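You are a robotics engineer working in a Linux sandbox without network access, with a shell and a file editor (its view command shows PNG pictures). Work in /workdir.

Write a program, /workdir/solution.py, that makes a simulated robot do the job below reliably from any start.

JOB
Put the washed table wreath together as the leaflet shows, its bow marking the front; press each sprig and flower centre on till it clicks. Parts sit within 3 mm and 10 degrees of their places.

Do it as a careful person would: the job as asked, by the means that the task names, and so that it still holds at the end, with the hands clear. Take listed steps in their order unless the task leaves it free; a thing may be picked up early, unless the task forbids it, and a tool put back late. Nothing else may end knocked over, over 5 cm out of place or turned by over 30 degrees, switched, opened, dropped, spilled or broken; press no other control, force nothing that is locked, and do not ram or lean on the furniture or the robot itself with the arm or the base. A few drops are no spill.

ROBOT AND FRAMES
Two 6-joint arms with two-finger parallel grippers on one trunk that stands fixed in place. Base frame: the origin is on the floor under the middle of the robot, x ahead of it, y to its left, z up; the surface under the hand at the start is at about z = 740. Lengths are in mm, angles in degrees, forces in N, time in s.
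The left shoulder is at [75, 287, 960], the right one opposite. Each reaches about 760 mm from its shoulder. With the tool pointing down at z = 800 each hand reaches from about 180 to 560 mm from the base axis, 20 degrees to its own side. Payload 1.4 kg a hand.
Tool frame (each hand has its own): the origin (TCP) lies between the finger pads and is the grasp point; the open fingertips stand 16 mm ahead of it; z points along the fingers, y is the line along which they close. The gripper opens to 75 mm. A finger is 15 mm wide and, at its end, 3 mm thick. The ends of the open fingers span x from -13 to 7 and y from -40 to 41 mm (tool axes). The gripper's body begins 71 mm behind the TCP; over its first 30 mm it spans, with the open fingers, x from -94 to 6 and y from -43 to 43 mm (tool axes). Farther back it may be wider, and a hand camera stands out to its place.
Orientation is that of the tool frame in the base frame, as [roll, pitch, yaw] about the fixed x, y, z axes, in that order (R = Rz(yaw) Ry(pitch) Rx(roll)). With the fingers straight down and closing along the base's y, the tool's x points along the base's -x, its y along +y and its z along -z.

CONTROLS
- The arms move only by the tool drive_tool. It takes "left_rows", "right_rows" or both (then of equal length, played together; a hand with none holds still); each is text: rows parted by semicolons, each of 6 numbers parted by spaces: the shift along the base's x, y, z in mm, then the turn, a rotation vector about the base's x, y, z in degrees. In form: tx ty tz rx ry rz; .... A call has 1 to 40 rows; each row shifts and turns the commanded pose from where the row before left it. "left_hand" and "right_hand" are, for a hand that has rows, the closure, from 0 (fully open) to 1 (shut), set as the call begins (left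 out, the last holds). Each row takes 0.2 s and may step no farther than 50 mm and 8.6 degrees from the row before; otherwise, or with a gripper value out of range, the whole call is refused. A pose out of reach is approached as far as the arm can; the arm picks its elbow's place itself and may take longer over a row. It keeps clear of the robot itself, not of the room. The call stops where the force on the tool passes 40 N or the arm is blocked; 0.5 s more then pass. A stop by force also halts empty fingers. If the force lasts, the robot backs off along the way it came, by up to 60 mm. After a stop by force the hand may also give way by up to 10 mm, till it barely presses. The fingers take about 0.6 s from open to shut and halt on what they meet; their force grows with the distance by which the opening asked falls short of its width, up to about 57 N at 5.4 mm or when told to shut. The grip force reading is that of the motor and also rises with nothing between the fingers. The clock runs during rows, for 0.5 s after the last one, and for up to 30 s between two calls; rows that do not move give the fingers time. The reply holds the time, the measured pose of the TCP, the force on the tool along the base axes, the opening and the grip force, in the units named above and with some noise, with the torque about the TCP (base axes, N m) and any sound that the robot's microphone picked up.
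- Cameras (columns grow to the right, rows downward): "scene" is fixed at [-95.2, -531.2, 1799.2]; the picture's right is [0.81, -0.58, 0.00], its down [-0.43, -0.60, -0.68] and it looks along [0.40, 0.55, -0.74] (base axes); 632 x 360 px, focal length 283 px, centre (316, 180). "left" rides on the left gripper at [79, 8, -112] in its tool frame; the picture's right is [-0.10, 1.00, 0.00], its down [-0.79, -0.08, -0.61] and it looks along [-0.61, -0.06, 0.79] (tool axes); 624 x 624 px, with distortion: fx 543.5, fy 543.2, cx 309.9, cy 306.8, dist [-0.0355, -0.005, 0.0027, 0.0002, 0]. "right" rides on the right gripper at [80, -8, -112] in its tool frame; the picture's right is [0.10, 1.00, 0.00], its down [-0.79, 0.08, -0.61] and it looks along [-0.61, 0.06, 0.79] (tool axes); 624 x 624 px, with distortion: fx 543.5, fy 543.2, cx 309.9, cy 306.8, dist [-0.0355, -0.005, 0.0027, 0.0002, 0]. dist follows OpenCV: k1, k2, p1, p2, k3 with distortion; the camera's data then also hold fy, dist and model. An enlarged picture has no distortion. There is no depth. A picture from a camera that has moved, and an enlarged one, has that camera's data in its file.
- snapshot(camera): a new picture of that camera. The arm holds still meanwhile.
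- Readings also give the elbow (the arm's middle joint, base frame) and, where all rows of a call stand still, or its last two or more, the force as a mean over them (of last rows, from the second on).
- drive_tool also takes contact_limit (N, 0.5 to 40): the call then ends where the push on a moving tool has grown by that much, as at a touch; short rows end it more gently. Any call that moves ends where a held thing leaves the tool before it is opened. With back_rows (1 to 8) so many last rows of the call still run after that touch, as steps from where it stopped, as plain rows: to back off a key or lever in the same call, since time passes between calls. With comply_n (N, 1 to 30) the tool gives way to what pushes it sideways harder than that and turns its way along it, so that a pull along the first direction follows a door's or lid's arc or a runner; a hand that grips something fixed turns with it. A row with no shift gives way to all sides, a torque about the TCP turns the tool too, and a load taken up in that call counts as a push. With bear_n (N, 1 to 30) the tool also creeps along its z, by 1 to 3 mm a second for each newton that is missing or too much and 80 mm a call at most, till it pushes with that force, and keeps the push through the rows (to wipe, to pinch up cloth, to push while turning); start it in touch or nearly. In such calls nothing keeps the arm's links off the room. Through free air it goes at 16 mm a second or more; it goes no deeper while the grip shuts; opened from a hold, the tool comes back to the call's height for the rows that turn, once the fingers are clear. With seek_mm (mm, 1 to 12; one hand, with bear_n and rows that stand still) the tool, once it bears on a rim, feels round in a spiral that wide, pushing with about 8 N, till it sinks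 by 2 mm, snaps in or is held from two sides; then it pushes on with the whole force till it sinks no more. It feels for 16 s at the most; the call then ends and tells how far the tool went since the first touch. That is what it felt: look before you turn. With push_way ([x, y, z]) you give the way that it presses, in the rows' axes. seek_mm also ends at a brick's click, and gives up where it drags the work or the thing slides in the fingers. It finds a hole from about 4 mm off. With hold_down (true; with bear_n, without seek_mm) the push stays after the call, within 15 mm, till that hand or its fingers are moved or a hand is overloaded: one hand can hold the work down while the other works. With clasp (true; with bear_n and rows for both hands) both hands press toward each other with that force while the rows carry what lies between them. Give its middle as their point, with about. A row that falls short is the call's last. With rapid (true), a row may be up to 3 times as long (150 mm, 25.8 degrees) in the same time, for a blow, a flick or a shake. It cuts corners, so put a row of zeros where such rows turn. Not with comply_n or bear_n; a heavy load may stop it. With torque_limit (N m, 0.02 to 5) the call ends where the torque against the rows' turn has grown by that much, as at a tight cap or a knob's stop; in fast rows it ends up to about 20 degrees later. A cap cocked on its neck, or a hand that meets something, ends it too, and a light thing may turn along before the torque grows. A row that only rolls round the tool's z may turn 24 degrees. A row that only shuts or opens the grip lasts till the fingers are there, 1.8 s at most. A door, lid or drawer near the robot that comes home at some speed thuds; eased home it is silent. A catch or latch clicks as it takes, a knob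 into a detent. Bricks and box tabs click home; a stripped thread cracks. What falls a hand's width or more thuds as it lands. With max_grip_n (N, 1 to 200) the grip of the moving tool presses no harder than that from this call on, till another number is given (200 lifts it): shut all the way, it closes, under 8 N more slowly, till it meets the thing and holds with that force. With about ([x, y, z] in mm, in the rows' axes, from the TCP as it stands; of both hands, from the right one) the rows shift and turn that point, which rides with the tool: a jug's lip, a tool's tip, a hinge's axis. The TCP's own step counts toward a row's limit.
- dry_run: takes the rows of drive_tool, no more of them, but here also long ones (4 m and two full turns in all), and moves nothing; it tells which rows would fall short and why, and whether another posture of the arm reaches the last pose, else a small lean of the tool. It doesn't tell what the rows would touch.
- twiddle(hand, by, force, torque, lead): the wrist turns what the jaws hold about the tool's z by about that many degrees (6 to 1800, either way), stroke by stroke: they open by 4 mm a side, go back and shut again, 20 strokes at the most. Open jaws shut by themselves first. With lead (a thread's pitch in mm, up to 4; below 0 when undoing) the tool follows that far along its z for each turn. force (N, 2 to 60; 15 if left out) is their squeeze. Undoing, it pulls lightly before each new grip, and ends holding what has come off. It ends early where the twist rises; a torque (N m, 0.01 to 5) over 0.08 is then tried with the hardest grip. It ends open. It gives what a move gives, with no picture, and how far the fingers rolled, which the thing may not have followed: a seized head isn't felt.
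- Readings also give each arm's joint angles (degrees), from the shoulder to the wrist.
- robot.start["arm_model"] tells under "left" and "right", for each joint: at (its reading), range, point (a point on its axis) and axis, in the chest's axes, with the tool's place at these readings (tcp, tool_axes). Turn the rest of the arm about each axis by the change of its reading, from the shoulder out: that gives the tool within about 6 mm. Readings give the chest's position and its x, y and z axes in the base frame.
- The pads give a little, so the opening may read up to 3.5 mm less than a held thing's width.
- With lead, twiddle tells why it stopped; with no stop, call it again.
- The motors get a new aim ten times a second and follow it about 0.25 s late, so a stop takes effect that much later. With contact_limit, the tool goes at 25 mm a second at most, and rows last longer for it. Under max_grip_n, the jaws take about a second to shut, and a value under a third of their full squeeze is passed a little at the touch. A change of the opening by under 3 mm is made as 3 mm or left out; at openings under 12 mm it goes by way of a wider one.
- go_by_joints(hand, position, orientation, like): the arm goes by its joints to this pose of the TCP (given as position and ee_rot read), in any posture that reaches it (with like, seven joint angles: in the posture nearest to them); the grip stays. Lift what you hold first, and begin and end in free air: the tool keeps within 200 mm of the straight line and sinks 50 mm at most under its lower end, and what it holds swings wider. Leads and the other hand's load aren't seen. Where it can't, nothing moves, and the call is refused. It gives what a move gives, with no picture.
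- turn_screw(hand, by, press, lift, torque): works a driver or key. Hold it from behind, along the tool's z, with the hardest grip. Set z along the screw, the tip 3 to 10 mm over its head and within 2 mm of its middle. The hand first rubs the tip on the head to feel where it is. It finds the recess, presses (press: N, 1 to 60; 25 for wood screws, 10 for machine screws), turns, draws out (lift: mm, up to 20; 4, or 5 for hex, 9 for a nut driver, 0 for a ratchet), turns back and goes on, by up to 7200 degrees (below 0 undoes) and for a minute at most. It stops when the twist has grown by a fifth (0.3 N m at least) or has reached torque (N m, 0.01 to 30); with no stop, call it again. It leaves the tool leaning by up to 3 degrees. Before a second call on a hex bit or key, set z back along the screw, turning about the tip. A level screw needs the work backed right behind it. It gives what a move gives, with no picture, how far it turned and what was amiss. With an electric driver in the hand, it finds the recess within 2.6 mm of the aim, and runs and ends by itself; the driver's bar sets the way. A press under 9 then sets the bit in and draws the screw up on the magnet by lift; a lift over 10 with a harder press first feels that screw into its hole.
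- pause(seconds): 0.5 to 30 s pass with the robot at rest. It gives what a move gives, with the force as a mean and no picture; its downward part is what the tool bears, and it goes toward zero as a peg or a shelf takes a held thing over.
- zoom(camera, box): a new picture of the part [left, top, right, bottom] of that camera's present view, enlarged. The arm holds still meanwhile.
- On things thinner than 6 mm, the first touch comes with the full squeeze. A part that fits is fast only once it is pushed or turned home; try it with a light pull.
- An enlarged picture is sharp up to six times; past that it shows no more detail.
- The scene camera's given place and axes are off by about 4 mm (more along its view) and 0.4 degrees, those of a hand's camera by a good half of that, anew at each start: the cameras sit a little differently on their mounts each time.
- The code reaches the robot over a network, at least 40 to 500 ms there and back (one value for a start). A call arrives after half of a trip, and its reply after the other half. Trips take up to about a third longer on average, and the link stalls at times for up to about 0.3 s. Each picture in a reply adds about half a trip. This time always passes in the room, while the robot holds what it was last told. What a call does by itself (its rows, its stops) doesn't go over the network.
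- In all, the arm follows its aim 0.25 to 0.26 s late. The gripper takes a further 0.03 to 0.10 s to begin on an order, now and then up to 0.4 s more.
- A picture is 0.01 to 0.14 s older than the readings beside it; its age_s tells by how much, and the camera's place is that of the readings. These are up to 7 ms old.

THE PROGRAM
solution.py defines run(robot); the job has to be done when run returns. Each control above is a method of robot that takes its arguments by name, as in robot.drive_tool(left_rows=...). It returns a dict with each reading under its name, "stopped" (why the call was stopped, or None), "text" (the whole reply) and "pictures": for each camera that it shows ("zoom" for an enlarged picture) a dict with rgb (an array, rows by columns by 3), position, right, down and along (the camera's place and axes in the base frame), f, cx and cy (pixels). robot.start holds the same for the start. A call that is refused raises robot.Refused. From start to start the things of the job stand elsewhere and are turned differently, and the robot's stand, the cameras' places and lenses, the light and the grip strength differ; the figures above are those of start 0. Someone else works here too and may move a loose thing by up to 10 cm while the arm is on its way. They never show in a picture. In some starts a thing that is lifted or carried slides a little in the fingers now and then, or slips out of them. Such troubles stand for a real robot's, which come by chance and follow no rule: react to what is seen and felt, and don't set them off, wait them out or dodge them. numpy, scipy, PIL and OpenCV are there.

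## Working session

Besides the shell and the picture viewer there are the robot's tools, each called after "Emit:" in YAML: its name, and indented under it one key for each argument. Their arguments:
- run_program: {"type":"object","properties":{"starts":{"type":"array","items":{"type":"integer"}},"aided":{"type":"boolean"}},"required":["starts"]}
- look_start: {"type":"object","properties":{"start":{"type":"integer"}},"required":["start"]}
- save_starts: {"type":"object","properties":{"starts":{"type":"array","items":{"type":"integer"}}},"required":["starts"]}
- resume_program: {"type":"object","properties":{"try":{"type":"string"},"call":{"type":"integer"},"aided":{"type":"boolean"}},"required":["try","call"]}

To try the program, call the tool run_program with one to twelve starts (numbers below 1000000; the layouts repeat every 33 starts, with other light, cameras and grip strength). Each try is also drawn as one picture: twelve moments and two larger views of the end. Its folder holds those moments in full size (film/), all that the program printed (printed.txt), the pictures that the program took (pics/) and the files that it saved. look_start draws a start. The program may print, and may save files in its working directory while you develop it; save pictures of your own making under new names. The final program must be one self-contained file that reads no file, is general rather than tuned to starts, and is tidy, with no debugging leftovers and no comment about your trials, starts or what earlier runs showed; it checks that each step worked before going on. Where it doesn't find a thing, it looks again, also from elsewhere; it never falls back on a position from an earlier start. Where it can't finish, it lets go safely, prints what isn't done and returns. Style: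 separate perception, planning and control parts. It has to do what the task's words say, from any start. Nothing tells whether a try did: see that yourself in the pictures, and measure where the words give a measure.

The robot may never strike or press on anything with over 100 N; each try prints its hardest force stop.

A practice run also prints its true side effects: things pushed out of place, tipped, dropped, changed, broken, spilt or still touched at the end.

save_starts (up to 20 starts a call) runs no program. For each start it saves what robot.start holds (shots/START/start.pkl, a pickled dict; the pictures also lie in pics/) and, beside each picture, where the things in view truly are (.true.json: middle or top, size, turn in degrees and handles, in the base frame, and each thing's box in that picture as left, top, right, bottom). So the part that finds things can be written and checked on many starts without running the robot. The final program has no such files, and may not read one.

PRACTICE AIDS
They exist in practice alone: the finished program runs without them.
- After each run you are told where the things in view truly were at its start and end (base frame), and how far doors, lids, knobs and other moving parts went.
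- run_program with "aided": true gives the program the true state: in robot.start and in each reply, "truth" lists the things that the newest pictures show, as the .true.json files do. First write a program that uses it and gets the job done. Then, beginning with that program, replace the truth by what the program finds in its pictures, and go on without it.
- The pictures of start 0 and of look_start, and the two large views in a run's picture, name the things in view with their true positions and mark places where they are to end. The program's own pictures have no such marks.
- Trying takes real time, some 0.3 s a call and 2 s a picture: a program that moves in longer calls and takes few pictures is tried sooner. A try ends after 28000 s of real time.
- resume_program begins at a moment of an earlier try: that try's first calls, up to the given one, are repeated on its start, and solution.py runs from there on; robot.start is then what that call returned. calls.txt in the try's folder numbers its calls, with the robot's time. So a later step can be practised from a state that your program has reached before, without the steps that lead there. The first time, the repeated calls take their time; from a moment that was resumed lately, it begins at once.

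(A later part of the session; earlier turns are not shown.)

```bash
cd /workdir && cat src/55_holds.py
```

```text
# ======================================================================================
# PLANNING: how to hold a part, hand it over, and bring it to its seat
# ======================================================================================

SPINS = np.arange(0.0, 360.0, 15.0)
RISE = 62.0
HOVER = 50.0
BACK_OFF = 60.0
WIDE_OPEN = 75.0


@dataclass(frozen=True)
class Hold:
    """The part's axis, at this height, passes through a point (x, z) between the pads. At pitch 0 the
    fingers come from the part's top, at 90 from its side; leaning by 90 they close on its two ends."""
    width: float
    height: float
    pitch: float
    point: tuple
    cost: float = 0.0
    lean: float = 0.0

    def matches(self, opening):
        """Whether fingers that have shut to this opening have the part between them."""
        return abs(opening + 1.7 - self.width) < 4.5

    def tools(self, spins):
        """The tool in the part's frame, turned about the part's axis by these angles."""
        rotation = tool_down(spins, self.pitch, self.lean)
        return pose(self.height * Z - rotation @ [self.point[0], 0, self.point[1]], rotation)


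class ActualHold:
    """The hold that an arm really has on its part."""

    def __init__(self, arm):
        self.width, self.tool, self.cost = arm.hold.width, inverse(arm.in_hand), 0.0

    def tools(self, spins):
        return pose(rotation=turn(Z, spins)) @ self.tool


def tip_hold(width, tips, pitch, cost):
    """A hold from above with the fingertips this far over the part's underside."""
    aside = np.clip(pitch / 10, -3, 3)
    return Hold(width, tips + (6.5 - abs(aside)) * abs(np.sin(np.radians(pitch))), pitch, (aside, 16.0), cost + (pitch / 25)**2)


HOLDS = {
    "candle": [Hold(50, 64, pitch, (0, 6), (pitch / 30)**2) for pitch in (0, 15, 30, 45, -15)],
    "flower": [tip_hold(48, tips, pitch, cost) for tips, cost in ((-2, 0), (1.5, 2)) for pitch in (0, 10, 20, 30, 38, 45, -12)],
    "centre": [tip_hold(18, tips, pitch, cost) for tips, cost in ((3.5, 0), (7, 4)) for pitch in (0, 10, 20, 30, 38, 45, -12)],
    "sprig": [Hold(32, height, pitch, (0, 8), cost) for height, cost in ((22, 0), (36, 1), (49, 0)) for pitch in range(-165, 181, 15)]
    + [Hold(61, 30.5, 0, (0, 9), 4, lean) for lean in (-90, 90)],
}


@dataclass
class Grip:
    """An arm's way to take a part from where it rests, or to put it there."""
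    arm: Arm
    hold: Hold
    spin: float
    opening: float
    cost: float


def strain(arm, joints):
    """How awkward a posture is."""
    return np.maximum(0, 20 - arm.margin(joints))**2 / 60 + (joints[..., 5] / 75)**2 + ((joints[..., 4] - 90) / 35)**2


def find_grips(arm, frame, holds, world, rise, without=None, slacks=(15, 9)):
    """For each hold, the best way to have the fingers on a part in this frame, coming straight down."""
    tools = frame @ np.concatenate([hold.tools(SPINS) for hold in holds])
    index = np.flatnonzero(tools[:, 2, 2] < -0.35)
    joints = arm.solve(shifted(tools[index, None], np.array([0, 10, 25, rise])[:, None] * Z))
    reachable = arm.margin(joints).min(1, initial=99) > 3
    index, joints = index[reachable], joints[reachable]
    best = {}
    for width in {hold.width for hold in holds}:
        chosen = np.array([holds[i // len(SPINS)].width == width for i in index], bool)
        postures = joints[chosen].reshape(-1, 6)

        def gaps(opening):
            balls = arm.balls(postures, opening)
            groups = (world.floors(), world.fixtures(), world.part_solids(without), STAND + world.room)
            return np.array([clearance(*balls, solids, 12.0) for solids in groups] + [arm.own_gap(postures)]).reshape(5, -1, 4).min(2)
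        shut = gaps(width) if chosen.any() else None
        for opening in {min(width + slack, WIDE_OPEN) for slack in slacks if chosen.any()}:
            floor, fixed, loose, room, own = np.minimum(shut, gaps(opening))
            costs = (strain(arm, joints[chosen]).max(1) + np.maximum(0, 6 - fixed)**2 / 3 + np.maximum(0, 6 - loose)**2 / 4
                     + np.maximum(0, 12 - room)**2 / 10 + np.maximum(0, 1.2 - floor) * 6 + np.maximum(0, 14 - opening + width) / 2)
            for i, cost, fine in zip(index[chosen], costs, (floor > 0.3) & (fixed > -1) & (loose > -6) & (room > 2) & (own > 0)):
                hold = holds[i // len(SPINS)]
                if fine and (hold not in best or cost + hold.cost < best[hold].cost):
                    best[hold] = Grip(arm, hold, SPINS[i % len(SPINS)], opening, cost + hold.cost)
    return sorted(best.values(), key=lambda grip: grip.cost)


def seat_grips(arm, seat, world, holds=None):
    holds = holds or [hold for hold in HOLDS[FAMILY[seat.kind]] if abs(hold.pitch) < 50 and not hold.lean and (hold.height > 40 or hold.width != 32)]
    return find_grips(arm, seat.frame(world.ring), holds, world, seat.depth + HOVER, slacks=(9,))


@lru_cache(maxsize=None)
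def meeting_gaps(hand, hold, other_hold):
    """For each spin of a second gripper on a part that this hand holds, how far the two stay apart
    while the second comes in open, and while the first lets go and leaves."""
    def balls(hand, tools, width, back):
        centres, radii = gripper_balls(hand, round(width))
        return apply(tools, centres - back * Z), radii
    first, second, other = hold.tools(0.0), other_hold.tools(SPINS), HANDS[1 - HANDS.index(hand)]
    gaps = ball_gap(*balls(hand, first, hold.width, 0), *balls(other, second, other_hold.width, 0))
    near = gaps > 3
    for back in (0, 15, 35) if near.any() else ():
        coming = ball_gap(*balls(hand, first, hold.width, 0), *balls(other, second[near], min(other_hold.width + 18, 75), back))
        going = ball_gap(*balls(hand, first, min(hold.width + 12, 75), back), *balls(other, second[near], other_hold.width, 0))
        gaps[near] = np.min([gaps[near], coming, going], 0)
    return gaps


def meeting_cost(hand, hold, other_hold):
    if abs(hold.height - other_hold.height) < 18 and not hold.lean or other_hold.lean:
        return np.inf
    gap = meeting_gaps(hand, hold, other_hold).max()
    return 6 + max(0, 12 - gap)**2 / 8 if gap > 3.5 else np.inf


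@dataclass
class Meeting:
    """Where one hand passes a part to the other."""
    giver: Arm
    taker: Arm
    hold: Hold
    spin: float
    joints: np.ndarray


def plan_meeting(giver, giver_hold, taker, hold, world):
    """A place in the air where both arms reach the part with ease and stay clear of each other."""
    gaps = meeting_gaps(giver.hand, giver_hold, hold)
    spins = np.flatnonzero(gaps > 3.5)
    spots = np.stack(grid((320, 380, 440), (-90, -20, 50, 120), (915, 965, 1020)), 1)
    turns = tool_down(*grid(np.arange(0, 360, 20), np.arange(-15, 106, 15), np.arange(-60, 61, 20)))
    tools = pose(spots[:, None], turns[None]).reshape(-1, 4, 4)
    gives = giver.solve(tools)
    easy = giver.margin(gives) > 8
    tools, gives = tools[easy], gives[easy]
    others = (tools @ inverse(giver_hold.tools(0.0)))[:, None] @ hold.tools(SPINS[spins])
    takes = taker.solve(others)
    costs = (strain(giver, gives) + (tools[:, 2, 3] - 915) / 70)[:, None] + strain(taker, takes) + np.maximum(0, 12 - gaps[spins])**2 / 8
    solids, back = world.solids(), pose(-BACK_OFF * Z)
    for i, k in zip(*np.unravel_index(np.argsort(np.where(taker.margin(takes) > 8, costs, np.inf), axis=None)[:300], costs.shape)):
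        give, take = np.array([gives[i], giver.solve(tools[i] @ back)]), np.array([takes[i, k], taker.solve(others[i, k] @ back)])
        if min(giver.margin(give).min(), taker.margin(take).min()) < 5:
            continue
        links = min(ball_gap(*giver.link_balls(give[0]), *taker.balls(take[0], 50)), ball_gap(*taker.link_balls(take[0]), *giver.balls(give[0], 50)))
        if links > 15 and min(gaps_at(giver, give, solids, 50, limit=30).min(), gaps_at(taker, take, solids, 50, limit=30).min()) > 22:
            return Meeting(giver, taker, hold, SPINS[spins[k]], gives[i])
    return None


@dataclass
class Errand:
    """A part's way: one hand picks it, it may change hands, and it ends on a seat or on a spare spot of the table."""
    part: Part
    pick: Grip
    meetings: list
    put: Grip
    seat: Seat = None
    spot: np.ndarray = None


def chains(pick, put):
    """Ways from a pick to a put, as (cost, the holds taken in changing hands)."""
    if pick.arm is put.arm and pick.hold == put.hold:
        return [(pick.cost + put.cost, [])]
    if pick.hold not in HOLDS["sprig"]:
        return []
    hand = pick.arm.hand
    if pick.arm is not put.arm:
        return [(pick.cost + put.cost + meeting_cost(hand, pick.hold, put.hold), [put.hold])]
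    other = HANDS[1 - HANDS.index(hand)]
    return [(pick.cost + put.cost + meeting_cost(hand, pick.hold, hold) + meeting_cost(other, hold, put.hold) + 4, [hold, put.hold])
            for hold in HOLDS["sprig"] if hold.height == 22 and abs(hold.pitch) >= 90 and hold.pitch % 30 == 0]


def best_of_each_height(grips, count):
    return [grip for height in {grip.hold.height for grip in grips} for grip in [g for g in grips if g.hold.height == height][:count]]


def plan_errand(parts, seats, arms, world, shunned=()):
    """The easiest way to bring one of the parts to one of the seats; shunned holds (part, hand, hold) cost more."""
    puts = {seat: [grip for arm in arms for grip in best_of_each_height(seat_grips(arm, seat, world), 3 if seat.kind in ("berry", "leaf") else 5)] for seat in seats}
    picks, options = {}, []
    for part in parts:
        picks[part] = []
        for arm in arms:
            grips = find_grips(arm, part.frame, HOLDS[part.family], world, RISE, part)
            for grip in grips:
                grip.cost += 4 * shunned.count((part, arm.hand, grip.hold)) + sum(entry[0] is part for entry in shunned)
            picks[part] += best_of_each_height(sorted(grips, key=lambda grip: grip.cost), 6)
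        options += [(cost, part, pick, holds, put, seat) for seat in seats if seat.kind == part.kind
                    for pick in picks[part] for put in puts[seat] for cost, holds in chains(pick, put) if cost < np.inf]
    options.sort(key=lambda option: option[0])
    staged = None
    if not options or options[0][0] > 30:
        staged = plan_staging(parts, picks, puts, arms, world)
    for cost, part, pick, holds, put, seat in options[:25]:
        if staged and staged[0] < cost:
            break
        meetings, giver, giver_hold = [], pick.arm, pick.hold
        for hold in holds:
            taker = arms[1 - arms.index(giver)]
            meetings.append(plan_meeting(giver, giver_hold, taker, hold, world))
            giver, giver_hold = taker, hold
        if all(meetings):
            return Errand(part, pick, meetings, put, seat)
    staged = staged or plan_staging(parts, picks, puts, arms, world)
    if not staged:
        raise NoWay(f"no way found to bring a {parts[0].kind} part to its place")
    return staged[1]


def spare_spots(world, arms, count):
    """Bare places on the table, away from everything, the nearest to both arms first."""
    spots = world.bare
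    crowd = cKDTree(spots).query_ball_point(spots, 32.0, return_length=True) if len(spots) else np.zeros(0)
    spots = spots[(crowd >= 30) & (clearance(spots[:, None] + 5 * Z, 0.0, world.fixtures() + world.part_solids(), 40.0) > 34)]
    chosen = []
    for spot in spots[np.argsort(np.max([norm((spots - arm.kinematics.base)[:, :2]) for arm in arms], 0))]:
        if len(chosen) < count and all(norm(spot - other) > 45 for other in chosen):
            chosen.append(spot)
    return chosen


def plan_staging(parts, picks, puts, arms, world):
    """The best way to set one of the parts down where it is easier to take, with its cost; None if there is none."""
    best = None
    for part in sorted((p for p in parts if picks[p]), key=lambda p: min(grip.cost for grip in picks[p]))[:2]:
        tilt, height = RESTS[part.family][-1 if part.family in ("sprig", "flower") else 0]
        ends = [put for seat, grips in puts.items() if seat.kind == part.kind for put in grips]
        for spot in spare_spots(world, arms, 7):
            for yaw in range(0, 360, 45) if tilt else [0]:
                frame = resting_frames(part.family, np.r_[spot + height * Z, yaw, tilt])
                downs = [(pick, down) for arm in arms if any(pick.arm is arm for pick in picks[part])
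                         for down in find_grips(arm, frame, [pick.hold for pick in picks[part] if pick.arm is arm], world, RISE, part, (12,))
                         for pick in picks[part] if pick.arm is arm and pick.hold == down.hold]
                if not downs:
                    continue
                pick, down = min(downs, key=lambda pair: pair[0].cost + pair[1].cost)
                if best and pick.cost + down.cost + 10 > best[0]:
                    continue
                again = [grip for arm in arms for grip in best_of_each_height(find_grips(arm, frame, HOLDS[part.family], world, RISE, part, (15,)), 3)]
                onward = min((cost for grip in again for put in ends for cost, _ in chains(grip, put)), default=np.inf)
                if onward < np.inf and (not best or pick.cost + down.cost + onward + 10 < best[0]):
                    best = (pick.cost + down.cost + onward + 10, Errand(part, pick, [], down, spot=frame))
    return best


def plan_setting_down(arm, world, arms):
    """A spare spot for what the arm holds, as the part's frame there and the arm's grip."""
    family, options = arm.held.family, []
    for spot in spare_spots(world, arms, 10):
        for tilt, height in RESTS[family][-1:] if family == "flower" else RESTS[family]:
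            for yaw in range(0, 360, 30) if tilt else [0]:
                frame = resting_frames(family, np.r_[spot + height * Z, yaw, tilt])
                options += [(grip.cost + 6 * (family == "sprig" and not tilt), frame, grip)
                            for grip in find_grips(arm, frame, [ActualHold(arm)], world, RISE, slacks=(12,))]
        if options and min(option[0] for option in options) < 5:
            break
    if not options:
        raise NoWay(f"no spare spot found for a {arm.held.kind} part")
    return min(options, key=lambda option: option[0])[1:]


class Search:
    """Where the seat may be, around the place aimed at, given the spots at which the part didn't go on."""

    def __init__(self, spread, capture):
        self.spots = np.stack(grid(*[np.arange(-7, 7.1, 0.5)] * 2, [0]), 1)
        self.chance = (1 + (norm(self.spots) / spread)**2 / 4)**-3
        self.capture = capture

    def caught(self, spots):
        return 0.92 / (1 + np.exp(np.minimum((norm(self.spots - spots[..., None, :]) - self.capture) / 0.25, 50)))

    def best(self):
        return self.spots[(self.caught(self.spots) @ self.chance).argmax()]

    def missed(self, spot):
        self.chance = self.chance * (1 - self.caught(spot * [1, 1, 0]))
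```

```bash
cd /workdir && cat src/70_control.py src/80_job.py
```

```text
# ======================================================================================
# CONTROL: all calls to the robot
# ======================================================================================

class Servo:
    """The command that one arm has been given. Each joint trails it by its friction, so it is led by that much."""

    DRAG = np.array([0.4, 0.7, 0.45, 0.25, 0.35, 0.35])
    PLAY = np.array([0.15, 0, 0, 0, 0, 0])

    def __init__(self, arm):
        self.arm = arm
        self.restart()

    def restart(self):
        self.goal, self.lead, self.trim = self.arm.joints.copy(), np.zeros(6), np.zeros(6)
        self.aim = self.arm.kinematics.forward(self.goal + self.arm.play)

    def resume(self, aims):
        """After a touch, the command lies on the rows' line, as far along as the tool got."""
        way = np.concatenate([between(first, second, 12) for first, second in zip(aims, aims[1:])])
        self.goal = self.arm.joints.copy()
        self.aim = way[norm(way[:, :3, 3] - self.arm.kinematics.forward(self.goal)[:3, 3]).argmin()]

    def row(self, joints):
        self.lead = np.clip(self.lead + 3 * (joints - self.goal), -self.DRAG, self.DRAG)
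        self.arm.play = np.clip(self.arm.play + joints - self.goal, -self.PLAY, self.PLAY)
        self.goal = joints
        wanted = self.arm.kinematics.forward(joints + self.lead + self.trim)
        step = np.round(np.r_[wanted[:3, 3] - self.aim[:3, 3], to_rotvec(wanted[:3, :3] @ self.aim[:3, :3].T)], 1)
        self.aim = pose(self.aim[:3, 3] + step[:3], from_rotvec(step[3:]) @ self.aim[:3, :3])
        return " ".join(f"{value:.1f}" for value in step), self.aim

    def learn(self, gain):
        """Take up a share of what the arm has come to rest off its goal."""
        self.trim = self.trim + gain * (self.goal - self.arm.joints)


class Driver:
    def __init__(self, robot, arms, world):
        self.robot, self.arms, self.world = robot, arms, world
        self.servos = {arm: Servo(arm) for arm in arms}
        self.lens = {arm: View(robot.start["pictures"][arm.hand]) for arm in arms}
        self.heard = ""

    def other(self, arm):
        return self.arms[1 - self.arms.index(arm)]

    def obstacles(self, arm, without=None):
        return self.world.solids(without) + self.other(arm).solids()

    def drive(self, arm, rows, opening=None, **options):
        if opening is not None:
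            options[arm.hand + "_hand"] = float(np.clip(1 - opening / WIDE_OPEN, 0, 1))
        reply = self.robot.drive_tool(**{arm.hand + "_rows": ";".join(rows)}, **options)
        self.heard += str(reply.get("heard", ""))
        for each in self.arms:
            each.take_in(reply)
        return reply

    def follow(self, arm, path, opening=None, **options):
        """Drive through the postures, one for each row. Tells whether the arm got through."""
        servo, through = self.servos[arm], True
        for first in range(0, len(path), 40):
            before = servo.aim
            rows, aims = zip(*[servo.row(joints) for joints in path[first:first + 40]])
            reply = self.drive(arm, rows, opening, **options)
            if reply["stopped"] or "out of reach" in reply["text"]:
                servo.resume((before,) + aims) if "on the row's line" in reply["text"] else servo.restart()
                through = False
                break
        for each in self.arms:
            if each.held and each.width < each.hold.width - 8:
                raise Dropped(each.release())
        return through

    def glide(self, arm, stations, pace=1.0):
        """Postures for a smooth run through the stations, starting and ending slowly."""
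        fine = [self.servos[arm].goal[None]]
        for station in stations:
            fine.append(joint_line(fine[-1][-1], station, 1.0))
        fine = np.vstack(fine)
        tools = arm.tool_at(fine)
        shift = norm(np.diff(tools[:, :3, 3], axis=0))
        swing = norm(to_rotvec(tools[1:, :3, :3] @ np.swapaxes(tools[:-1, :3, :3], 1, 2)))
        effort = np.r_[0, np.cumsum(np.max([shift / 34, swing / 6.2, np.abs(np.diff(fine, axis=0)).max(1) / 6.5], 0) / pace)]
        steps = np.ones(int(np.ceil(effort[-1])) + 3)
        steps[:2], steps[-2:] = steps[:2] * (0.35, 0.7), steps[-2:] * (0.6, 0.25)
        marks = np.cumsum(steps) / steps.sum() * effort[-1]
        return np.stack([np.interp(marks, effort, column) for column in fine.T], -1)

    def try_to_go(self, arm, goal):
        """Move through free air to a posture; tells whether the arm got there."""
        clear = gaps_at(arm, goal[None], self.other(arm).solids())[0] > TRAVEL_GAP - 1
        route = plan_route(arm, goal, self.obstacles(arm)) if clear else None
        if not route or not self.follow(arm, np.vstack([self.glide(arm, route, 0.75 if arm.held else 1.0), goal])):
            return False
        arrived = np.abs(arm.joints - goal).max() < 2.5
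        self.servos[arm].learn(0.25 if arrived else 1.0)
        return arrived

    def go(self, arm, goal):
        """Move to a posture; the other arm makes way if it has to and is empty."""
        other = self.other(arm)
        for _ in range(3):
            if self.try_to_go(arm, goal):
                return
            if not other.held and travel(other.joints, other.home) > 4:
                self.try_to_go(other, other.home)
        raise NoWay(f"the {arm.hand} arm didn't get where it was sent")

    def go_home(self, arm):
        if travel(arm.joints, arm.home) > 4:
            self.go(arm, arm.home)

    def line(self, arm, tool, step=8.0, **options):
        """Move the tool straight to a pose. Tells whether it got through."""
        start = arm.tool_at(self.servos[arm].goal)
        swing = norm(to_rotvec(tool[:3, :3] @ start[:3, :3].T))
        path = arm.solve(between(start, tool, int(np.ceil(max(norm(tool[:3, 3] - start[:3, 3]) / step, swing / 3, 1)))))
        reachable = np.cumprod(arm.margin(path) > 0).sum()
        return bool(reachable) and self.follow(arm, path[:reachable], **options) and reachable == len(path)

    def shift(self, arm, step, pace=8.0, **options):
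        return self.line(arm, shifted(arm.tool_at(self.servos[arm].goal), step), pace, **options)

    def land(self, arm, ramp):
        """Back up to the start of a ramp of postures and come down it, so that no joint sticks."""
        servo = self.servos[arm]
        through = self.follow(arm, np.vstack([(servo.goal + ramp[0]) / 2, ramp[0], ramp]))
        if through:
            servo.learn(0.6)
        return through

    def bear_down(self, arm, posture, force):
        """From a posture, push the held part straight down with this force."""
        loaded = posture + force * arm.yielding(posture, apply(arm.tool_at(posture), arm.in_hand[:3, 3]))
        limits = arm.kinematics.limits + np.array([3, -3])
        return self.follow(arm, joint_line(self.servos[arm].goal, np.clip(loaded, *limits.T), 1.5))

    def grip(self, arm, opening):
        self.drive(arm, ["0 0 0 0 0 0"], opening)

    def look(self, arm, target=None, span=0.0):
        """A picture from the hand's camera; with a target, enlarged to show that many millimetres around it."""
        if target is None:
            reply = self.robot.snapshot(camera=arm.hand)
        else:
            lens = self.lens[arm]
            lens.pose = arm.tool @ arm.mount
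            half = np.clip(span * lens.scale(target) / 2, 52, lens.size.min() / 2)
            middle = np.clip(lens.project(target), half, lens.size - half)
            reply = self.robot.zoom(camera=arm.hand, box=[int(value) for value in np.r_[middle - half, middle + half]])
        view = View(next(iter(reply["pictures"].values())))
        view.arm, view.joints = arm, arm.kinematics.inverse(view.stated @ inverse(arm.stated_mount)) - arm.play
        view.pose = arm.tool_at(view.joints) @ arm.mount
        view.hidden = gripper_mask(view, arm.tool_at(view.joints), arm.width)
        return view


# ======================================================================================
# THE JOB
# ======================================================================================

class Job:
    def __init__(self, robot):
        self.arms = [Arm(robot.start, hand) for hand in HANDS]
        self.world = World()
        self.driver = Driver(robot, self.arms, self.world)
        self.shunned = []

    # ---- getting to know the table

    def find_ring(self):
        """Look round with both hands till the ring shows, and fit its pegs."""
        for aim in ([440, 50, RING_TOP], [440, 200, RING_TOP], [440, -120, RING_TOP], [580, 50, RING_TOP], [320, 50, RING_TOP]):
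            for arm in self.arms:
                target = np.array(aim, float)
                for _ in range(2):
                    joints, cameras = viewpoints(arm, target, (340, 400), self.driver.obstacles(arm), rows=(-110,), gap=40)
                    if not len(joints):
                        break
                    self.driver.go(arm, joints[np.argmin(travel(joints, arm.home) - elevation(cameras, target))])
                    view = self.driver.look(arm)
                    middle, score = spot_ring(view, view.hidden)
                    fit = fit_ring(view, pose(middle), 30, np.arange(0, 90, 3)) if score > 0.4 else None
                    if fit:
                        self.driver.go_home(arm)
                        return pose(apply(fit[0], RING_TOP * Z) * [1, 1, 0], turn(Z, bearing(fit[0][:3, 0])))
                    if score < 0.3:
                        break
                    target = middle + RING_TOP * Z
                self.driver.go_home(arm)
        raise NoWay("the ring wasn't found")

    def pictures_from(self, arm, postures):
        """A picture from each of the postures that the arm can get to."""
        for joints in postures:
            if self.driver.try_to_go(arm, joints):
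                yield self.driver.look(arm)

    def measure_ring(self):
        """See the ring from many sides: that gives its place, its bow, and what is off in each arm."""
        ring, sightings, votes = self.find_ring(), [], np.zeros(4)
        self.world.ring, self.world.room = ring, room_solids(ring, False)
        for arm in self.arms:
            whites = []
            for view in self.pictures_from(arm, in_short_order(arm.joints, varied_views(arm, ring, self.driver.obstacles(arm), 7))):
                fit = fit_ring(view, ring) or fit_ring(view, ring, 100, np.arange(-12, 13, 3))
                if fit:
                    sightings.append((arm, view.joints, inverse(view.pose) @ fit[0]))
                    votes += bow_votes(view, fit[0])
                    whites.append(plate_colour(view, fit[0]))
                    ring = calibrate(self.arms, sightings, ring)
            arm.white = np.median(whites, 0)
            self.driver.go_home(arm)
        self.world.ring = ring @ pose(rotation=turn(Z, 90 * votes.argmax()))

    def look_over(self, arm, area, most):
        cells = level_cells(area, 25.0, 755.0).reshape(-1, 3)
        self.driver.go_home(self.driver.other(arm))
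        return list(self.pictures_from(arm, covering_views(arm, cells, self.driver.obstacles(arm), most)))

    def survey(self):
        """Look over the table on both sides of the ring: the trays, the parts, and what else stands there."""
        world, (x, y) = self.world, self.world.ring[:2, 3]
        sides = ((y + 130, y + 580), (y - 580, y - 130))
        views = [self.look_over(arm, ((x - 190, x + 290), (low + 15, high - 30)), 8) for arm, (low, high) in zip(self.arms, sides)]
        trays = [find_tray(Evidence(own), ((x - 200, x + 400), side)) for own, side in zip(views, sides)]
        world.trays = [tray for tray in trays if tray is not None]
        evidence, area = Evidence(views[0] + views[1]), ((x - 200, x + 400), (y - 580, y + 580))
        world.loose = []
        world.loose = find_parts(evidence.without_ring(world), world.wanted(), area, world)
        world.tray_pegs = [apply(tray, [a, b, 756.0]) for tray in trays[:1] if tray is not None for a in (-108, -36, 36, 108) for b in (-43, 43)]
        world.tray_pegs += [np.r_[part.middle[:2], 760] for part in world.loose if part.family == "flower" and part.middle[2] > RIM_TOP]
        world.bare, clutter = find_clutter(evidence, area, world)
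        world.room, world.surveyed = room_solids(world.ring, True) + clutter, True

    def search_near(self, spot):
        """Find the parts round a spot anew."""
        world, area = self.world, ((spot[0] - 150, spot[0] + 150), (spot[1] - 150, spot[1] + 150))
        arm = min(self.arms, key=lambda each: norm(each.kinematics.base - spot))
        evidence = Evidence(self.look_over(arm, area, 4))
        world.loose = [part for part in world.loose if np.abs(part.middle - spot)[:2].max() > 140]
        wanted = world.wanted() - Counter(part.kind for part in world.loose)
        world.loose += find_parts(evidence.without_ring(world).without(world.loose), wanted, area, world)

    def find_ring_again(self):
        """The ring is no longer where it was: look for it round that place."""
        x, y = self.world.ring[:2, 3]
        arm = min(self.arms, key=lambda each: (bool(each.held), norm(each.kinematics.base[:2] - [x, y])))
        ring = find_wreath(Evidence(self.look_over(arm, ((x - 130, x + 130), (y - 130, y + 130)), 4)), self.world)
        if ring is None:
            raise NoWay("the ring wasn't found again")
        self.world.ring = ring

    # ---- handling one part

    def close_look(self, errand):
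        """Look at the part from above and from just over it; tells whether it still lies as was planned for."""
        arm, part, driver = errand.pick.arm, errand.part, self.driver
        over = arm.solve(shifted(part.frame @ errand.pick.hold.tools(errand.pick.spin), RISE * Z))
        joints, cameras = viewpoints(arm, part.middle, (200, 260), self.world.solids(), rows=(-120,))
        views = []
        if len(joints):
            driver.go(arm, joints[np.argmin(travel(joints, over) / 2 - elevation(cameras, part.middle))])
            views.append(driver.look(arm))
        driver.go(arm, over)
        views.append(driver.look(arm))
        frame, worth = refit(views, part, self.world, self.world.loose, 6.0)
        if worth < 0.5:
            raise Moved(part)
        before, part.frame = copy(part), frame
        part.views = views + (part.views if norm(part.middle - before.middle) < 22 else [])
        return norm(part.middle - before.middle) < 8 and angle_between(part.axis, before.axis) < 20

    def pick_up(self, errand):
        arm, part, driver = errand.pick.arm, errand.part, self.driver
        grips = find_grips(arm, part.frame, [errand.pick.hold], self.world, RISE, part)
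        if not grips:
            return False
        grip = grips[0]
        tool = part.frame @ grip.hold.tools(grip.spin)
        if np.abs(arm.solve(shifted(tool, RISE * Z)) - arm.joints).max() > 12:
            driver.go(arm, arm.solve(shifted(tool, RISE * Z)))
        driver.line(arm, shifted(tool, (RISE - 8) * Z), opening=grip.opening)
        if driver.line(arm, shifted(tool, 8 * Z), 6.0, contact_limit=15) and driver.land(arm, run_up(arm, tool, tool[:3, 3], 8.0)(8, 0, 6)):
            driver.grip(arm, 0)
            if grip.hold.matches(arm.width):
                self.world.loose.remove(part)
                arm.grasp(part, grip.hold)
                driver.shift(arm, RISE * Z)
                return True
        part.views = []
        self.withdraw(arm, grip.opening, RISE * Z)
        return False

    def withdraw(self, arm, opening, step):
        """Open the fingers a little, move them away, and open them fully."""
        self.driver.grip(arm, opening)
        self.driver.shift(arm, step)
        self.driver.grip(arm, WIDE_OPEN)

    def hand_over(self, meeting):
        giver, taker, hold, driver = meeting.giver, meeting.taker, meeting.hold, self.driver
        back, part = pose(-BACK_OFF * Z), giver.held
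        driver.go(giver, meeting.joints)
        driver.go(taker, taker.solve(part.frame @ hold.tools(meeting.spin) @ back))
        self.check_in_hand(giver, [driver.look(arm) for arm in self.arms])
        tool = part.frame @ hold.tools(meeting.spin)
        driver.line(taker, tool @ back, opening=hold.width + 18)
        if driver.line(taker, tool, 6.0, contact_limit=15):
            driver.grip(taker, 0)
            if hold.matches(taker.width) and giver.held:
                taker.grasp(giver.release(), hold)
        leaver = taker if giver.held else giver
        self.withdraw(leaver, hold.width + 16 if giver.held else giver.hold.width + 16, -BACK_OFF * leaver.tool[:3, 2])
        if giver.held:
            raise NoWay("a part couldn't be passed to the other hand")

    def check_in_hand(self, arm, views):
        in_hand, worth = locate_held(views, arm, self.world)
        if worth > 0.3:
            arm.place_in_hand(in_hand)
        return worth

    def set_down(self, arm, frame, grip):
        driver, tool = self.driver, frame @ grip.hold.tools(grip.spin)
        driver.go(arm, arm.solve(shifted(tool, RISE * Z)))
        driver.line(arm, shifted(tool, -1.5 * Z), 5.0, contact_limit=12)
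        self.world.loose.append(Part(arm.release().kind, frame))
        self.withdraw(arm, grip.opening, RISE * Z)

    def free_hands(self):
        for arm in self.arms:
            if arm.held:
                self.set_down(arm, *plan_setting_down(arm, self.world, self.arms))

    def put_grip(self, arm, seat):
        grips = seat_grips(arm, seat, self.world, [ActualHold(arm)])
        if not grips:
            raise NoWay(f"the {arm.held.kind} part can't be fitted as it is held")
        return grips[0]

    def take_aim(self, arm, seat, grip):
        """Hold the part over its seat and measure both; tells whether the ring was seen where it should be."""
        driver, helper, world = self.driver, self.driver.other(arm), self.world
        tool = seat.frame(world.ring) @ grip.hold.tools(grip.spin)
        driver.go(arm, arm.solve(shifted(tool, (seat.depth + HOVER) * Z)))
        views, target = [driver.look(arm)], apply(seat.frame(world.ring), seat.depth * Z)
        for joints in side_views(helper, arm, target, driver.obstacles(helper) + arm.solids(arm.solve(tool)), world, 2):
            if driver.try_to_go(helper, joints):
                views.append(driver.look(helper, (target + arm.held.frame[:3, 3]) / 2, 200))
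        ring, share = locate_ring(views, world, arm)
        if share < 0.4:
            return False
        level = pose(rotation=turn(Z, bearing(ring[:3, 0])))
        world.ring = shifted(level, (apply(ring, seat.spot + seat.depth * Z) - apply(level, seat.spot)) * [1, 1, 0])
        self.check_in_hand(arm, views)
        return True

    def engage(self, arm, seat, tool):
        """Lower the part onto its seat, trying spots round the aim till it slides on."""
        driver, search, inset = self.driver, Search(1.3, 1.5), 5.0
        entered = shifted(tool, (seat.depth - inset) * Z)
        mouth = apply(entered, arm.in_hand[:3, 3])
        driver.line(arm, shifted(entered, 14 * Z))
        for _ in range(8):
            offset = search.best()
            ramp = run_up(arm, shifted(entered, offset), mouth + offset, 14.0)
            for _ in range(3):
                driver.land(arm, ramp(14, inset + 2, 6))
                landed = arm.held.frame[:3, 3] - mouth
                if norm((landed - offset)[:2]) < 0.9:
                    break
            driver.follow(arm, ramp(inset + 2, 0, 5)[1:])
            if arm.held.frame[2, 3] - mouth[2] < inset / 2:
                return True
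            search.missed(landed)
        return False

    def press(self, arm, seat):
        """Push the part down its seat, harder and harder till it clicks if it is one that does; tells whether it is home."""
        driver, bottom = self.driver, seat.frame(self.world.ring)[2, 3]
        driver.line(arm, shifted(arm.tool, (bottom - arm.held.frame[2, 3]) * Z), 2.5)
        posture, home = driver.servos[arm].goal, False
        for force in (9, 19, 23, 28, 33) if seat.clicks else (4, 8):
            through = driver.bear_down(arm, posture, force)
            above = arm.held.frame[2, 3] - bottom
            home = "snap" in driver.heard if seat.clicks else abs(above) < 3
            if home or above < -6 or not through:
                break
        driver.bear_down(arm, posture, 0)
        return home

    def fit_on(self, arm, seat):
        for _ in range(4):
            grip = self.put_grip(arm, seat)
            if not self.take_aim(arm, seat, grip):
                self.find_ring_again()
                continue
            self.driver.heard = ""
            if self.engage(arm, seat, seat.frame(self.world.ring) @ ActualHold(arm).tools(grip.spin)) and self.press(arm, seat):
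                arm.release()
                seat.filled = True
                return self.withdraw(arm, grip.opening, (seat.depth + HOVER) * Z)
            self.driver.shift(arm, (seat.spot[2] + seat.depth + HOVER - arm.held.frame[2, 3]) * Z)
        raise NoWay(f"a {seat.kind} part didn't go on")

    def run_errand(self, errand):
        """Tells whether the part was brought where it was to go."""
        if not self.close_look(errand) or not self.pick_up(errand):
            return False
        for meeting in errand.meetings:
            self.hand_over(meeting)
        arm = errand.put.arm
        if errand.seat:
            self.fit_on(arm, errand.seat)
        else:
            grips = find_grips(arm, errand.spot, [ActualHold(arm)], self.world, RISE, slacks=(12,))
            self.set_down(arm, *((errand.spot, grips[0]) if grips else plan_setting_down(arm, self.world, self.arms)))
        return True

    def advance(self, seats):
        """Do the next thing toward filling the seats; after a setback, take stock."""
        parts = [part for part in self.world.loose if any(seat.kind == part.kind for seat in seats)]
        if not parts:
            return self.survey()
        errand = plan_errand(parts, seats, self.arms, self.world, self.shunned)
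        try:
            if self.run_errand(errand):
                return
        except (Moved, Dropped) as trouble:
            return self.search_near(trouble.part.middle)
        except NoWay:
            self.free_hands()
        self.shunned.append((errand.part, errand.pick.arm.hand, errand.pick.hold))

    def work(self):
        for arm in self.arms:
            self.driver.go_home(arm)
        self.measure_ring()
        self.survey()
        for step in self.world.steps:
            for _ in range(2 * len(step) + 8):
                seats = [seat for seat in step if not seat.filled]
                if seats:
                    self.advance(seats)
            if not all(seat.filled for seat in step):
                raise NoWay("a step of the leaflet couldn't be finished")
        for arm in self.arms:
            self.driver.go_home(arm)


def run(robot):
    Job(robot).work()
```

```bash
cd /workdir && cat dev.py aimtest.py fake.py /tmp/sumr.py /tmp/vs.py; cat aimstat.py
```

```text
# ---- development hooks (not part of the final program)
import pickle, time, traceback
np.set_printoptions(precision=1, suppress=True, linewidth=200)
DEV = dict(views=[], calls=[], notes=[])
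def note(*a):
    line = ' '.join(str(x) for x in a); DEV['notes'].append(line); open('notes.txt', 'a').write(line + '\n')
class Spy:
    def __init__(s, robot): s.robot = robot; s.start = robot.start; s.Refused = robot.Refused; s.n = 0; s.truth = robot.start.get('truth'); DEV['spy'] = s
    def __getattr__(s, name):
        def call(**kw):
            r = getattr(s.robot, name)(**kw); s.n += 1; s.last = r; DEV['time'] = r.get('time_s', DEV.get('time', 0))
            if r.get('truth'): s.truth = r['truth']
            ex = {k: v for k, v in r.items() if k not in ('stopped', 'text', 'time_s', 'truth', 'pictures', 'stops so far', 'head pan, tilt') and not k.startswith(('left_', 'right_', 'chest')) and 'joints allow' not in k}
            if name == 'drive_tool' and (ex or r['stopped']) and ex != {'heard': 'snap'}: note('      ! call', s.n, [f.name for f in traceback.extract_stack()[-7:-2] if f.name not in ('w', 'follow', 'drive')], str(ex or r['stopped'])[:330])
            DEV['calls'].append((s.n, name, {k: v for k, v in r.items() if k not in ('pictures', 'truth', 'text')}))
            return r
        return call
_look = Driver.look
def look(self, arm, *a, **k):
    v = _look(self, arm, *a, **k)
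    pic = dict(next(iter(self.robot.last['pictures'].values()))); pic['rgb'] = cv2.imencode('.png', np.ascontiguousarray(pic['rgb']))[1]
    who = [f.name for f in traceback.extract_stack()[:-1] if f.name not in ('w', 'pictures_from', '<listcomp>', 'look_over')][-1]
    DEV['views'].append(dict(n=self.robot.n, who=who, hand=arm.hand, pic=pic, pose=v.pose, joints=v.joints, truth=self.robot.last.get('truth'), seat=DEV.get('seat'),
        arms={x.hand: dict(tool=x.tool, joints=x.joints, width=x.width, held=x.held and x.held.kind, in_hand=x.in_hand, hold=x.hold and (x.hold.width, x.hold.height, x.hold.pitch, x.hold.point, x.hold.cost, x.hold.lean)) for x in self.arms}, ring=self.world.ring,
        loose=[(p.kind, p.frame) for p in self.world.loose], filled=[[s.filled for s in st] for st in self.world.steps]))
    return v
Driver.look = look
def hs(h): return f"h{h.height:.0f}p{h.pitch}" + (f"L{h.lean}" if h.lean else "")
def wrap(cls, name, before=None, after=None):
    f = getattr(cls, name) if cls else globals()[name]
    def w(*a, **k):
        b = before(*a, **k) if before else None
        try: r = f(*a, **k)
        except NoWay as e:
            if not getattr(e, 'told', 0): note('   XX', DEV['spy'].n, name, type(e).__name__, e); e.told = 1
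            raise
        if after: after(r, b, *a, **k)
        return r
    setattr(cls, name, w) if cls else globals().__setitem__(name, w)
def true_near(p):
    T = [t for t in (DEV['spy'].truth or []) if 'size' in t]
    if not T: return ''
    t = min(T, key=lambda t: norm(t['centre'] - p.middle)); return f"est-true {p.middle - t['centre'] - DEV.get('off', 0)} tilt {t['tilt']}"
def after_ring(r, b, job):
    T = [t for t in (DEV['spy'].truth or []) if t['name'] == 'wreath ring']
    if T: DEV['off'] = np.r_[job.world.ring[:2, 3] - T[0]['centre'][:2], 0]
    note('ring', job.world.ring[:2, 3], round(bearing(job.world.ring[:3, 0]), 1), 'off', DEV.get('off'))
wrap(Job, 'measure_ring', after=after_ring)
wrap(Job, 'survey', after=lambda r, b, job, *a: note('survey', DEV['spy'].n, dict(Counter(p.kind for p in job.world.loose)), 'trays', len(job.world.trays), 'room', len(job.world.room)))
wrap(None, 'plan_errand', after=lambda e, b, *a, **k: note('ERRAND', DEV['spy'].n, f"t{DEV['time']:.0f}", e.part.kind, e.part.middle, 'up' if e.part.upright else 'ly', e.pick.arm.hand[0], hs(e.pick.hold), f"c{e.pick.cost:.0f} o{e.pick.opening}", [hs(m.hold) for m in e.meetings], e.put.arm.hand[0], f"c{e.put.cost:.0f}", 'STAGE' if e.seat is None else ''))
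wrap(Job, 'close_look', before=lambda job, e: e.part.middle, after=lambda r, b, job, e: note('   look', r, e.part.middle - b, true_near(e.part)))
wrap(Job, 'pick_up', after=lambda r, b, job, e: note('   pick', DEV['spy'].n, r, 'w', e.pick.arm.width, r and (e.pick.arm.in_hand[:3, 3] - inverse(e.pick.hold.tools(0.))[:3, 3])))
wrap(Job, 'hand_over', after=lambda r, b, job, m: note('   handed', DEV['spy'].n, 'w', m.taker.width, m.taker.in_hand[:3, 3] - inverse(m.hold.tools(0.))[:3, 3]))
wrap(Job, 'check_in_hand', before=lambda job, arm, v: (arm.in_hand, true_near(arm.held)), after=lambda r, b, job, arm, v: note('   inhand', DEV['spy'].n, round(r, 2), b[1], '->', true_near(arm.held), arm.in_hand[:3, 3] - b[0][:3, 3], round(angle_between(arm.in_hand[:3, 2], b[0][:3, 2]), 1)))
def before_aim(job, arm, seat, g): DEV['seat'] = [(i, st.index(seat)) for i, st in enumerate(job.world.steps) if seat in st][0]; return seat.frame(job.world.ring)[:3, 3]
wrap(None, 'locate_ring', after=lambda r, b, v, *a: DEV.update(share=(len(v), round(r[1], 2))))
wrap(Job, 'take_aim', before=before_aim, after=lambda r, b, job, arm, seat, g: note('   aim', DEV['spy'].n, r, DEV['seat'], DEV['share'], 'dseat', seat.frame(job.world.ring)[:2, 3] - b[:2]))
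wrap(Job, 'find_ring_again', before=lambda job: job.world.ring, after=lambda r, b, job: note('REFIND', DEV['spy'].n, (job.world.ring - b)[:2, 3], round(bearing(job.world.ring[:3, 0]) - bearing(b[:3, 0]), 1)))
wrap(Job, 'free_hands')
def guard(job, seats):
    DEV['rounds'] = DEV.get('rounds', 0) + 1
    if DEV['rounds'] - sum(s.filled for st in job.world.steps for s in st) > 14 or sum('XX' in n for n in DEV['notes']) > 5 or DEV['time'] > 2000: raise SystemError('dev guard')
wrap(Job, 'advance', before=guard)
_withdraw = Job.withdraw
def withdraw(self, arm, *a):
    _withdraw(self, arm, *a)
    if traceback.extract_stack()[-2].name == 'fit_on': self.driver.look(arm)
Job.withdraw = withdraw
def track(job, arm, seat, *a): DEV['track'] = (arm, seat.frame(job.world.ring)[:3, 3], [])
_follow = Driver.follow
def follow(self, arm, *a, **k):
    r = _follow(self, arm, *a, **k); t = DEV.get('track')
    if t and t[0] is arm and arm.held: t[2].append(f"{arm.held.frame[:3, 3] - t[1]}f{arm.force[2]:.0f}".replace('  ', ' ') + ('*' if 'snap' in str(self.robot.last.get('heard')) else ''))
    return r
Driver.follow = follow
wrap(Job, 'engage', before=track, after=lambda r, b, job, arm, seat, *a: note('   engage', DEV['spy'].n, r, *DEV.pop('track')[2][1:]))
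wrap(Job, 'press', before=track, after=lambda r, b, job, arm, seat, *a: note('   press', DEV['spy'].n, r, *DEV.pop('track')[2]))
wrap(Job, 'run_errand')
wrap(Job, 'set_down', after=lambda r, b, job, arm, f, g: note('   set_down', DEV['spy'].n, f[:3, 3], f[:3, 2]))
wrap(Job, 'search_near', after=lambda r, b, job, spot: note('search', DEV['spy'].n, spot, dict(Counter(p.kind for p in job.world.loose)), 'missing', dict(job.world.wanted() - Counter(p.kind for p in job.world.loose))))
_init = Job.__init__
def init(self, robot): _init(self, robot); DEV['job'] = self
Job.__init__ = init
_run = run
def run(robot):
    t, w0 = time.process_time(), time.time()
    try: _run(Spy(robot))
    except Exception: note(traceback.format_exc()[-600:]); print('EXC', traceback.format_exc()[-120:])
    finally:
        job = DEV.pop('job'); st = dict(robot.start); spy = DEV.pop('spy'); DEV.pop('track', 0)
        DEV.update(start=st, cal={a.hand: a.errors for a in job.arms}, white={a.hand: a.white for a in job.arms}, ring=job.world.ring)
        pickle.dump(DEV, open('log.pkl', 'wb')); print('cpu', round(time.process_time() - t), 'wall', round(time.time() - w0), 'views', len(DEV['views']), 'calls', spy.n, [sum(s.filled for s in st) for st in job.world.steps])
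exec(open('/workdir/fake.py').read())
D=load(sys.argv[1]); who=sys.argv[2]; ims=[]; sel=[int(x) for x in sys.argv[3:]]
for es in groups(D,who):
    if sel and not any(e['n'] in sel for e in es): continue
    W,a=state_of(D,es[-1]); vs=[view_of(D,e) for e in es]; t=time.time(); old=a.held.frame; m0=a.held.middle; ring,share=W.ring,0
    if who=='take_aim':
        seat=W.steps[es[0]['seat'][0]][es[0]['seat'][1]]; ring,share=locate_ring(vs,W,a)
    ih,worth=locate_held(vs,a,W); d=ih[:3,3]-a.in_hand[:3,3]; ang=angle_between(ih[:3,2],a.in_hand[:3,2]); a.place_in_hand(ih); T=true_of(D,es,m0)
    print(es[-1]['n'],a.held.kind,len(vs),f'{time.time()-t:.1f}s share {share:.2f} worth {worth:.2f} dhand',d,f'{ang:.1f}deg',*(('err',m0-T['centre']-D['off'],'->',a.held.middle-T['centre']-D['off'],'tilt',T['tilt'],round(angle_between(a.held.axis,Z),1)) if T else ()),*(('dseat',seat.frame(ring)[:3,3]-seat.frame(W.ring)[:3,3]) if who=='take_aim' else ()))
    for v in (vs+vs[-1:]*2)[:3 if who=='take_aim' else 2]:
        im,pr=crop(v,a.held.middle-(25 if who=='take_aim' else 0)*Z,140 if who=='take_aim' else 100,520); g=[(0,0)+x[:3] for x in GAUGES[a.held.family]]
        dots(im,pr(apply(old,cylinder_outline(v,old,g,3)[0])),(0,160,255)); dots(im,pr(apply(a.held.frame,cylinder_outline(v,a.held.frame,g)[0])),(255,0,255))
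        if who=='take_aim': dots(im,pr(apply(ring,cylinder_outline(v,ring,W.bare_pegs())[0])),(255,255,0))
        cv2.putText(im,f"{es[-1]['n']}",(5,22),0,0.8,(255,255,0),2); ims.append(im)
tile(ims[:12],3 if len(ims)<=9 and who=='take_aim' else (6 if who=='take_aim' else 4),520 if len(ims)<=9 and who=='take_aim' else (300 if who=='take_aim' else 390))
"""Offline helpers."""
import pickle,glob,time,sys
for f in sorted(glob.glob('/workdir/src/*.py')): exec(compile(open(f).read(),f,'exec'))
np.set_printoptions(precision=1,suppress=True,linewidth=200)
def load(path):
    path=path if path.endswith('pkl') else glob.glob('/workdir/runs/'+path+'*/log.pkl')[0]
    D=pickle.load(open(path,'rb')); arms=D['arms']={h:Arm(D['start'],h) for h in HANDS}
    for h in HANDS: arms[h].set_errors(D['cal'][h]); arms[h].white=D['white'][h]
    return D

def view_of(D,e):
    p=dict(e['pic']); p['rgb']=cv2.imdecode(p['rgb'],1); v=View(p); a=D['arms'][e['hand']]
    v.arm,v.joints=a,e['joints']; v.tool=a.tool_at(v.joints); v.pose=v.tool@a.mount; v.hidden=gripper_mask(v,v.tool,e['arms'][e['hand']]['width']); return v
def tile(ims,cols,w=620,out='/tmp/m1.png'):
    ims=[cv2.resize(np.ascontiguousarray(i),(w,int(w*ims[0].shape[0]/ims[0].shape[1])),interpolation=cv2.INTER_AREA) for i in ims]
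    while len(ims)%cols: ims.append(0*ims[0])
    cv2.imwrite(out,np.vstack([np.hstack(ims[i:i+cols]) for i in range(0,len(ims),cols)])[...,::-1])
PAL=np.array([(0,0,0),(70,70,90),(150,100,50),(200,200,200),(255,240,170),(255,160,0),(255,255,0),(255,120,180),(130,60,255),(255,0,0),(0,255,255),(120,220,0),(0,90,50)],np.uint8)
def mosaic(views,level,xr,yr):
    import warnings; warnings.simplefilter('ignore'); st=[]
    for v in views:
        cells,px,flat=top_down(v,level,xr,yr,1.0)
        ok=v.inside(px)&(sample(v.hidden,px)==0); f=flat/v.arm.white*200; f[~ok]=np.nan; st.append(f)
    return np.clip(np.nan_to_num(np.nanmedian(st,0)),0,255).astype(np.uint8)
def draw_part(im,proj,p,col=(255,0,255)):
    for pts in p.outline(): cv2.polylines(im,[np.round(cv2.convexHull(proj(pts).astype(np.float32))*16).astype(np.int32)],True,col,1,cv2.LINE_AA,4)
def world_of(s):
    w=pickle.load(open('/workdir/worlds.pkl','rb'))[s]; W=World(); W.ring=w['ring']; W.trays=w['trays']; W.tray_pegs=w['pegs']; W.bare=w['bare']; W.surveyed=True
    W.room=[Solid(pose((a+b)/2),(b-a)/2) for a,b in w['room']]; W.loose=[Part(k,f) for k,f in w['loose']]
    arms=[Arm(w['start'],h) for h in HANDS]
    for a in arms: a.set_errors(w['cal'][a.hand]); a.joints=a.solve(HOME[a.hand])
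    return W,arms
def state_of(D,e):
    """World and arms as they were at this view."""
    W=World(); W.ring=e['ring']; W.loose=[Part(k,f) for k,f in e['loose']]; W.surveyed=True
    for st,fl in zip(W.steps,e['filled']):
        for s,f in zip(st,fl): s.filled=f
    holder=None
    for h,a in D['arms'].items():
        r=e['arms'][h]; a.joints,a.width,a.held=r['joints'],r['width'],None
        if r['held']: a.held=Part(r['held'],None); a.hold=Hold(*r['hold']); a.place_in_hand(r['in_hand']); holder=a
    return W,holder
def groups(D,who):
    out=[]; last=None
    for e in D['views']:
        if e['who']==who:
            if last is None or last['who']!=who or e['n']-last['n']>4 or (who=='take_aim' and e['arms'][e['hand']]['held']): out.append([])
            out[-1].append(e)
        last=e
    return out
def true_of(D,es,p):
    T=[t for e in es for t in (e['truth'] or []) if 'size' in t]
    return min(T,key=lambda t:norm(t['centre']-p)) if T else None
def crop(v,c,mm,size=400):
    """crop round a point; gives the image and a projector"""
    h=mm*v.scale(c)/2; m=v.project(c); k=size/(2*h)
    im=cv2.warpAffine(v.rgb,np.array([[k,0,-k*(m[0]-h)],[0,k,-k*(m[1]-h)]]),(size,size),flags=cv2.INTER_CUBIC)
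    return np.clip(255*(im/255.)**0.7,0,255).astype(np.uint8),lambda p:(v.project(p)-m+h)*k
def dots(im,px,col,r=1):
    for p in px: cv2.circle(im,tuple(np.round(p*8).astype(int).tolist()),r*8,col,-1,cv2.LINE_AA,3)
import sys,re,glob
for run in sys.argv[1:]:
    L=open(glob.glob('/workdir/runs/'+run+'*/notes.txt')[0]).read().split('\n'); print('==',run); err=None
    for l in L:
        l=re.sub(r' +',' ',l.replace('est-true','').replace('np.float64','')); show=False
        if l.startswith('ERRAND'): err=l; show='STAGE' in l and 0
        elif l.startswith(' inhand'):
            v=re.findall(r'\[([^\]]*)\]',l); w=float(l.split()[2])
            show=w<0.35 or (len(v)>1 and max(abs(float(x)) for x in v[0].split()+v[1].split())>5)
        elif l.startswith(' aim'): show='False' in l or float(re.search(r'\(\d, \(?([\d.]+)\)?\) d',l).group(1))<0.55
        elif l.startswith(' engage'): show='False' in l or l.count('[')>7
        elif l.startswith(' press'): show='False' in l or l.count('[')>4
        elif l.startswith((' look',' pick')): show='False' in l
        elif l.startswith((' !',' XX','search','REFIND','survey',' set_down')): show=True
        if show:
            if err: print(err[7:120]); err=None
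            print('  ',l[:200] if not l.startswith(' engage') else l[:20]+str(l.count('['))+' '+l[-70:])
import sys;sys.path.insert(0,'/workdir')
from fake import *
D=load(sys.argv[1]); a,b=int(sys.argv[2]),int(sys.argv[3]); w=int(sys.argv[4]) if len(sys.argv)>4 else 400
ims=[]
for e in D['views']:
    if a<=e['n']<=b:
        im=cv2.resize(view_of(D,e).rgb,(w,w),interpolation=cv2.INTER_AREA); im=np.clip(255*(im/255.)**0.75,0,255).astype(np.uint8); cv2.putText(im,f"{e['n']} {e['hand']} {e['who']}",(4,14),0,0.45,(255,0,0)); ims.append(im)
tile(ims,min(len(ims),1240//w),w)
exec(open('/workdir/fake.py').read())
import re
for run in sys.argv[2:]:
    D=load(run); _off(D); N=D['notes']; k=0
    for es in groups(D,'take_aim'):
        W,a=state_of(D,es[-1]); n=es[-1]['n']
        if a.held.family!=sys.argv[1] or a.held.axis[2]<.9: continue
        i=[j for j,l in enumerate(N) if l.startswith(f'   align {n} ')]
        if not i: continue
        nxt=[l for l in N[i[0]+1:i[0]+6] if not l.startswith('      !')]
        if len(nxt)<2 or not nxt[1].startswith('   press'): continue
        got=np.array(re.findall(r'\[([^\]]*)\]',nxt[1])[0].split(),float); deep=np.array(re.findall(r'\[([^\]]*)\]',nxt[1])[-2].split(),float)[2]
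        if deep<-5: continue
        k+=1
        if k%3!=1 and k>6 and run.startswith('016'): continue
        vs=[view_of(D,e) for e in es]; ring,share=locate_ring(vs,W,a)
        used=a.in_hand
        if float(N[i[0]].split()[4])>.3: used=locate_held(vs,a,W)[0] if 0 else None
        ih,worth=locate_held(vs,a,W); d=(a.tool@ih)[:3,3]-a.held.frame[:3,3]
        print(run[-2:],n,a.held.kind,a.hold.pitch,[int(elevation(v.pose,a.held.frame[:3,3])) for v in vs],f'sh {share:.2f} w {worth:.2f} tilt {angle_between(ih[:3,2],a.in_hand[:3,2]):.1f} moved',d,'engaged',got,'sum',d+got if used is not None else '-')
```

```bash
cd /workdir && python3 aimtest.py 018_start33 take_aim 370 496 643
```

```text
Traceback (most recent call last):
  File "/workdir/aimtest.py", line 15, in <module>
    tile(ims[:12],3 if len(ims)<=9 and who=='take_aim' else (6 if who=='take_aim' else 4),520 if len(ims)<=9 and who=='take_aim' else (300 if who=='take_aim' else 390))
    ~~~~^^^^^^^^^^^^^^^^^^^^^^^^^^^^^^^^^^^^^^^^^^^^^^^^^^^^^^^^^^^^^^^^^^^^^^^^^^^^^^^^^^^^^^^^^^^^^^^^^^^^^^^^^^^^^^^^^^^^^^^^^^^^^^^^^^^^^^^^^^^^^^^^^^^^^^^^^^^^^^^^
  File "<string>", line 17, in tile
ValueError: need at least one array to concatenate
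```

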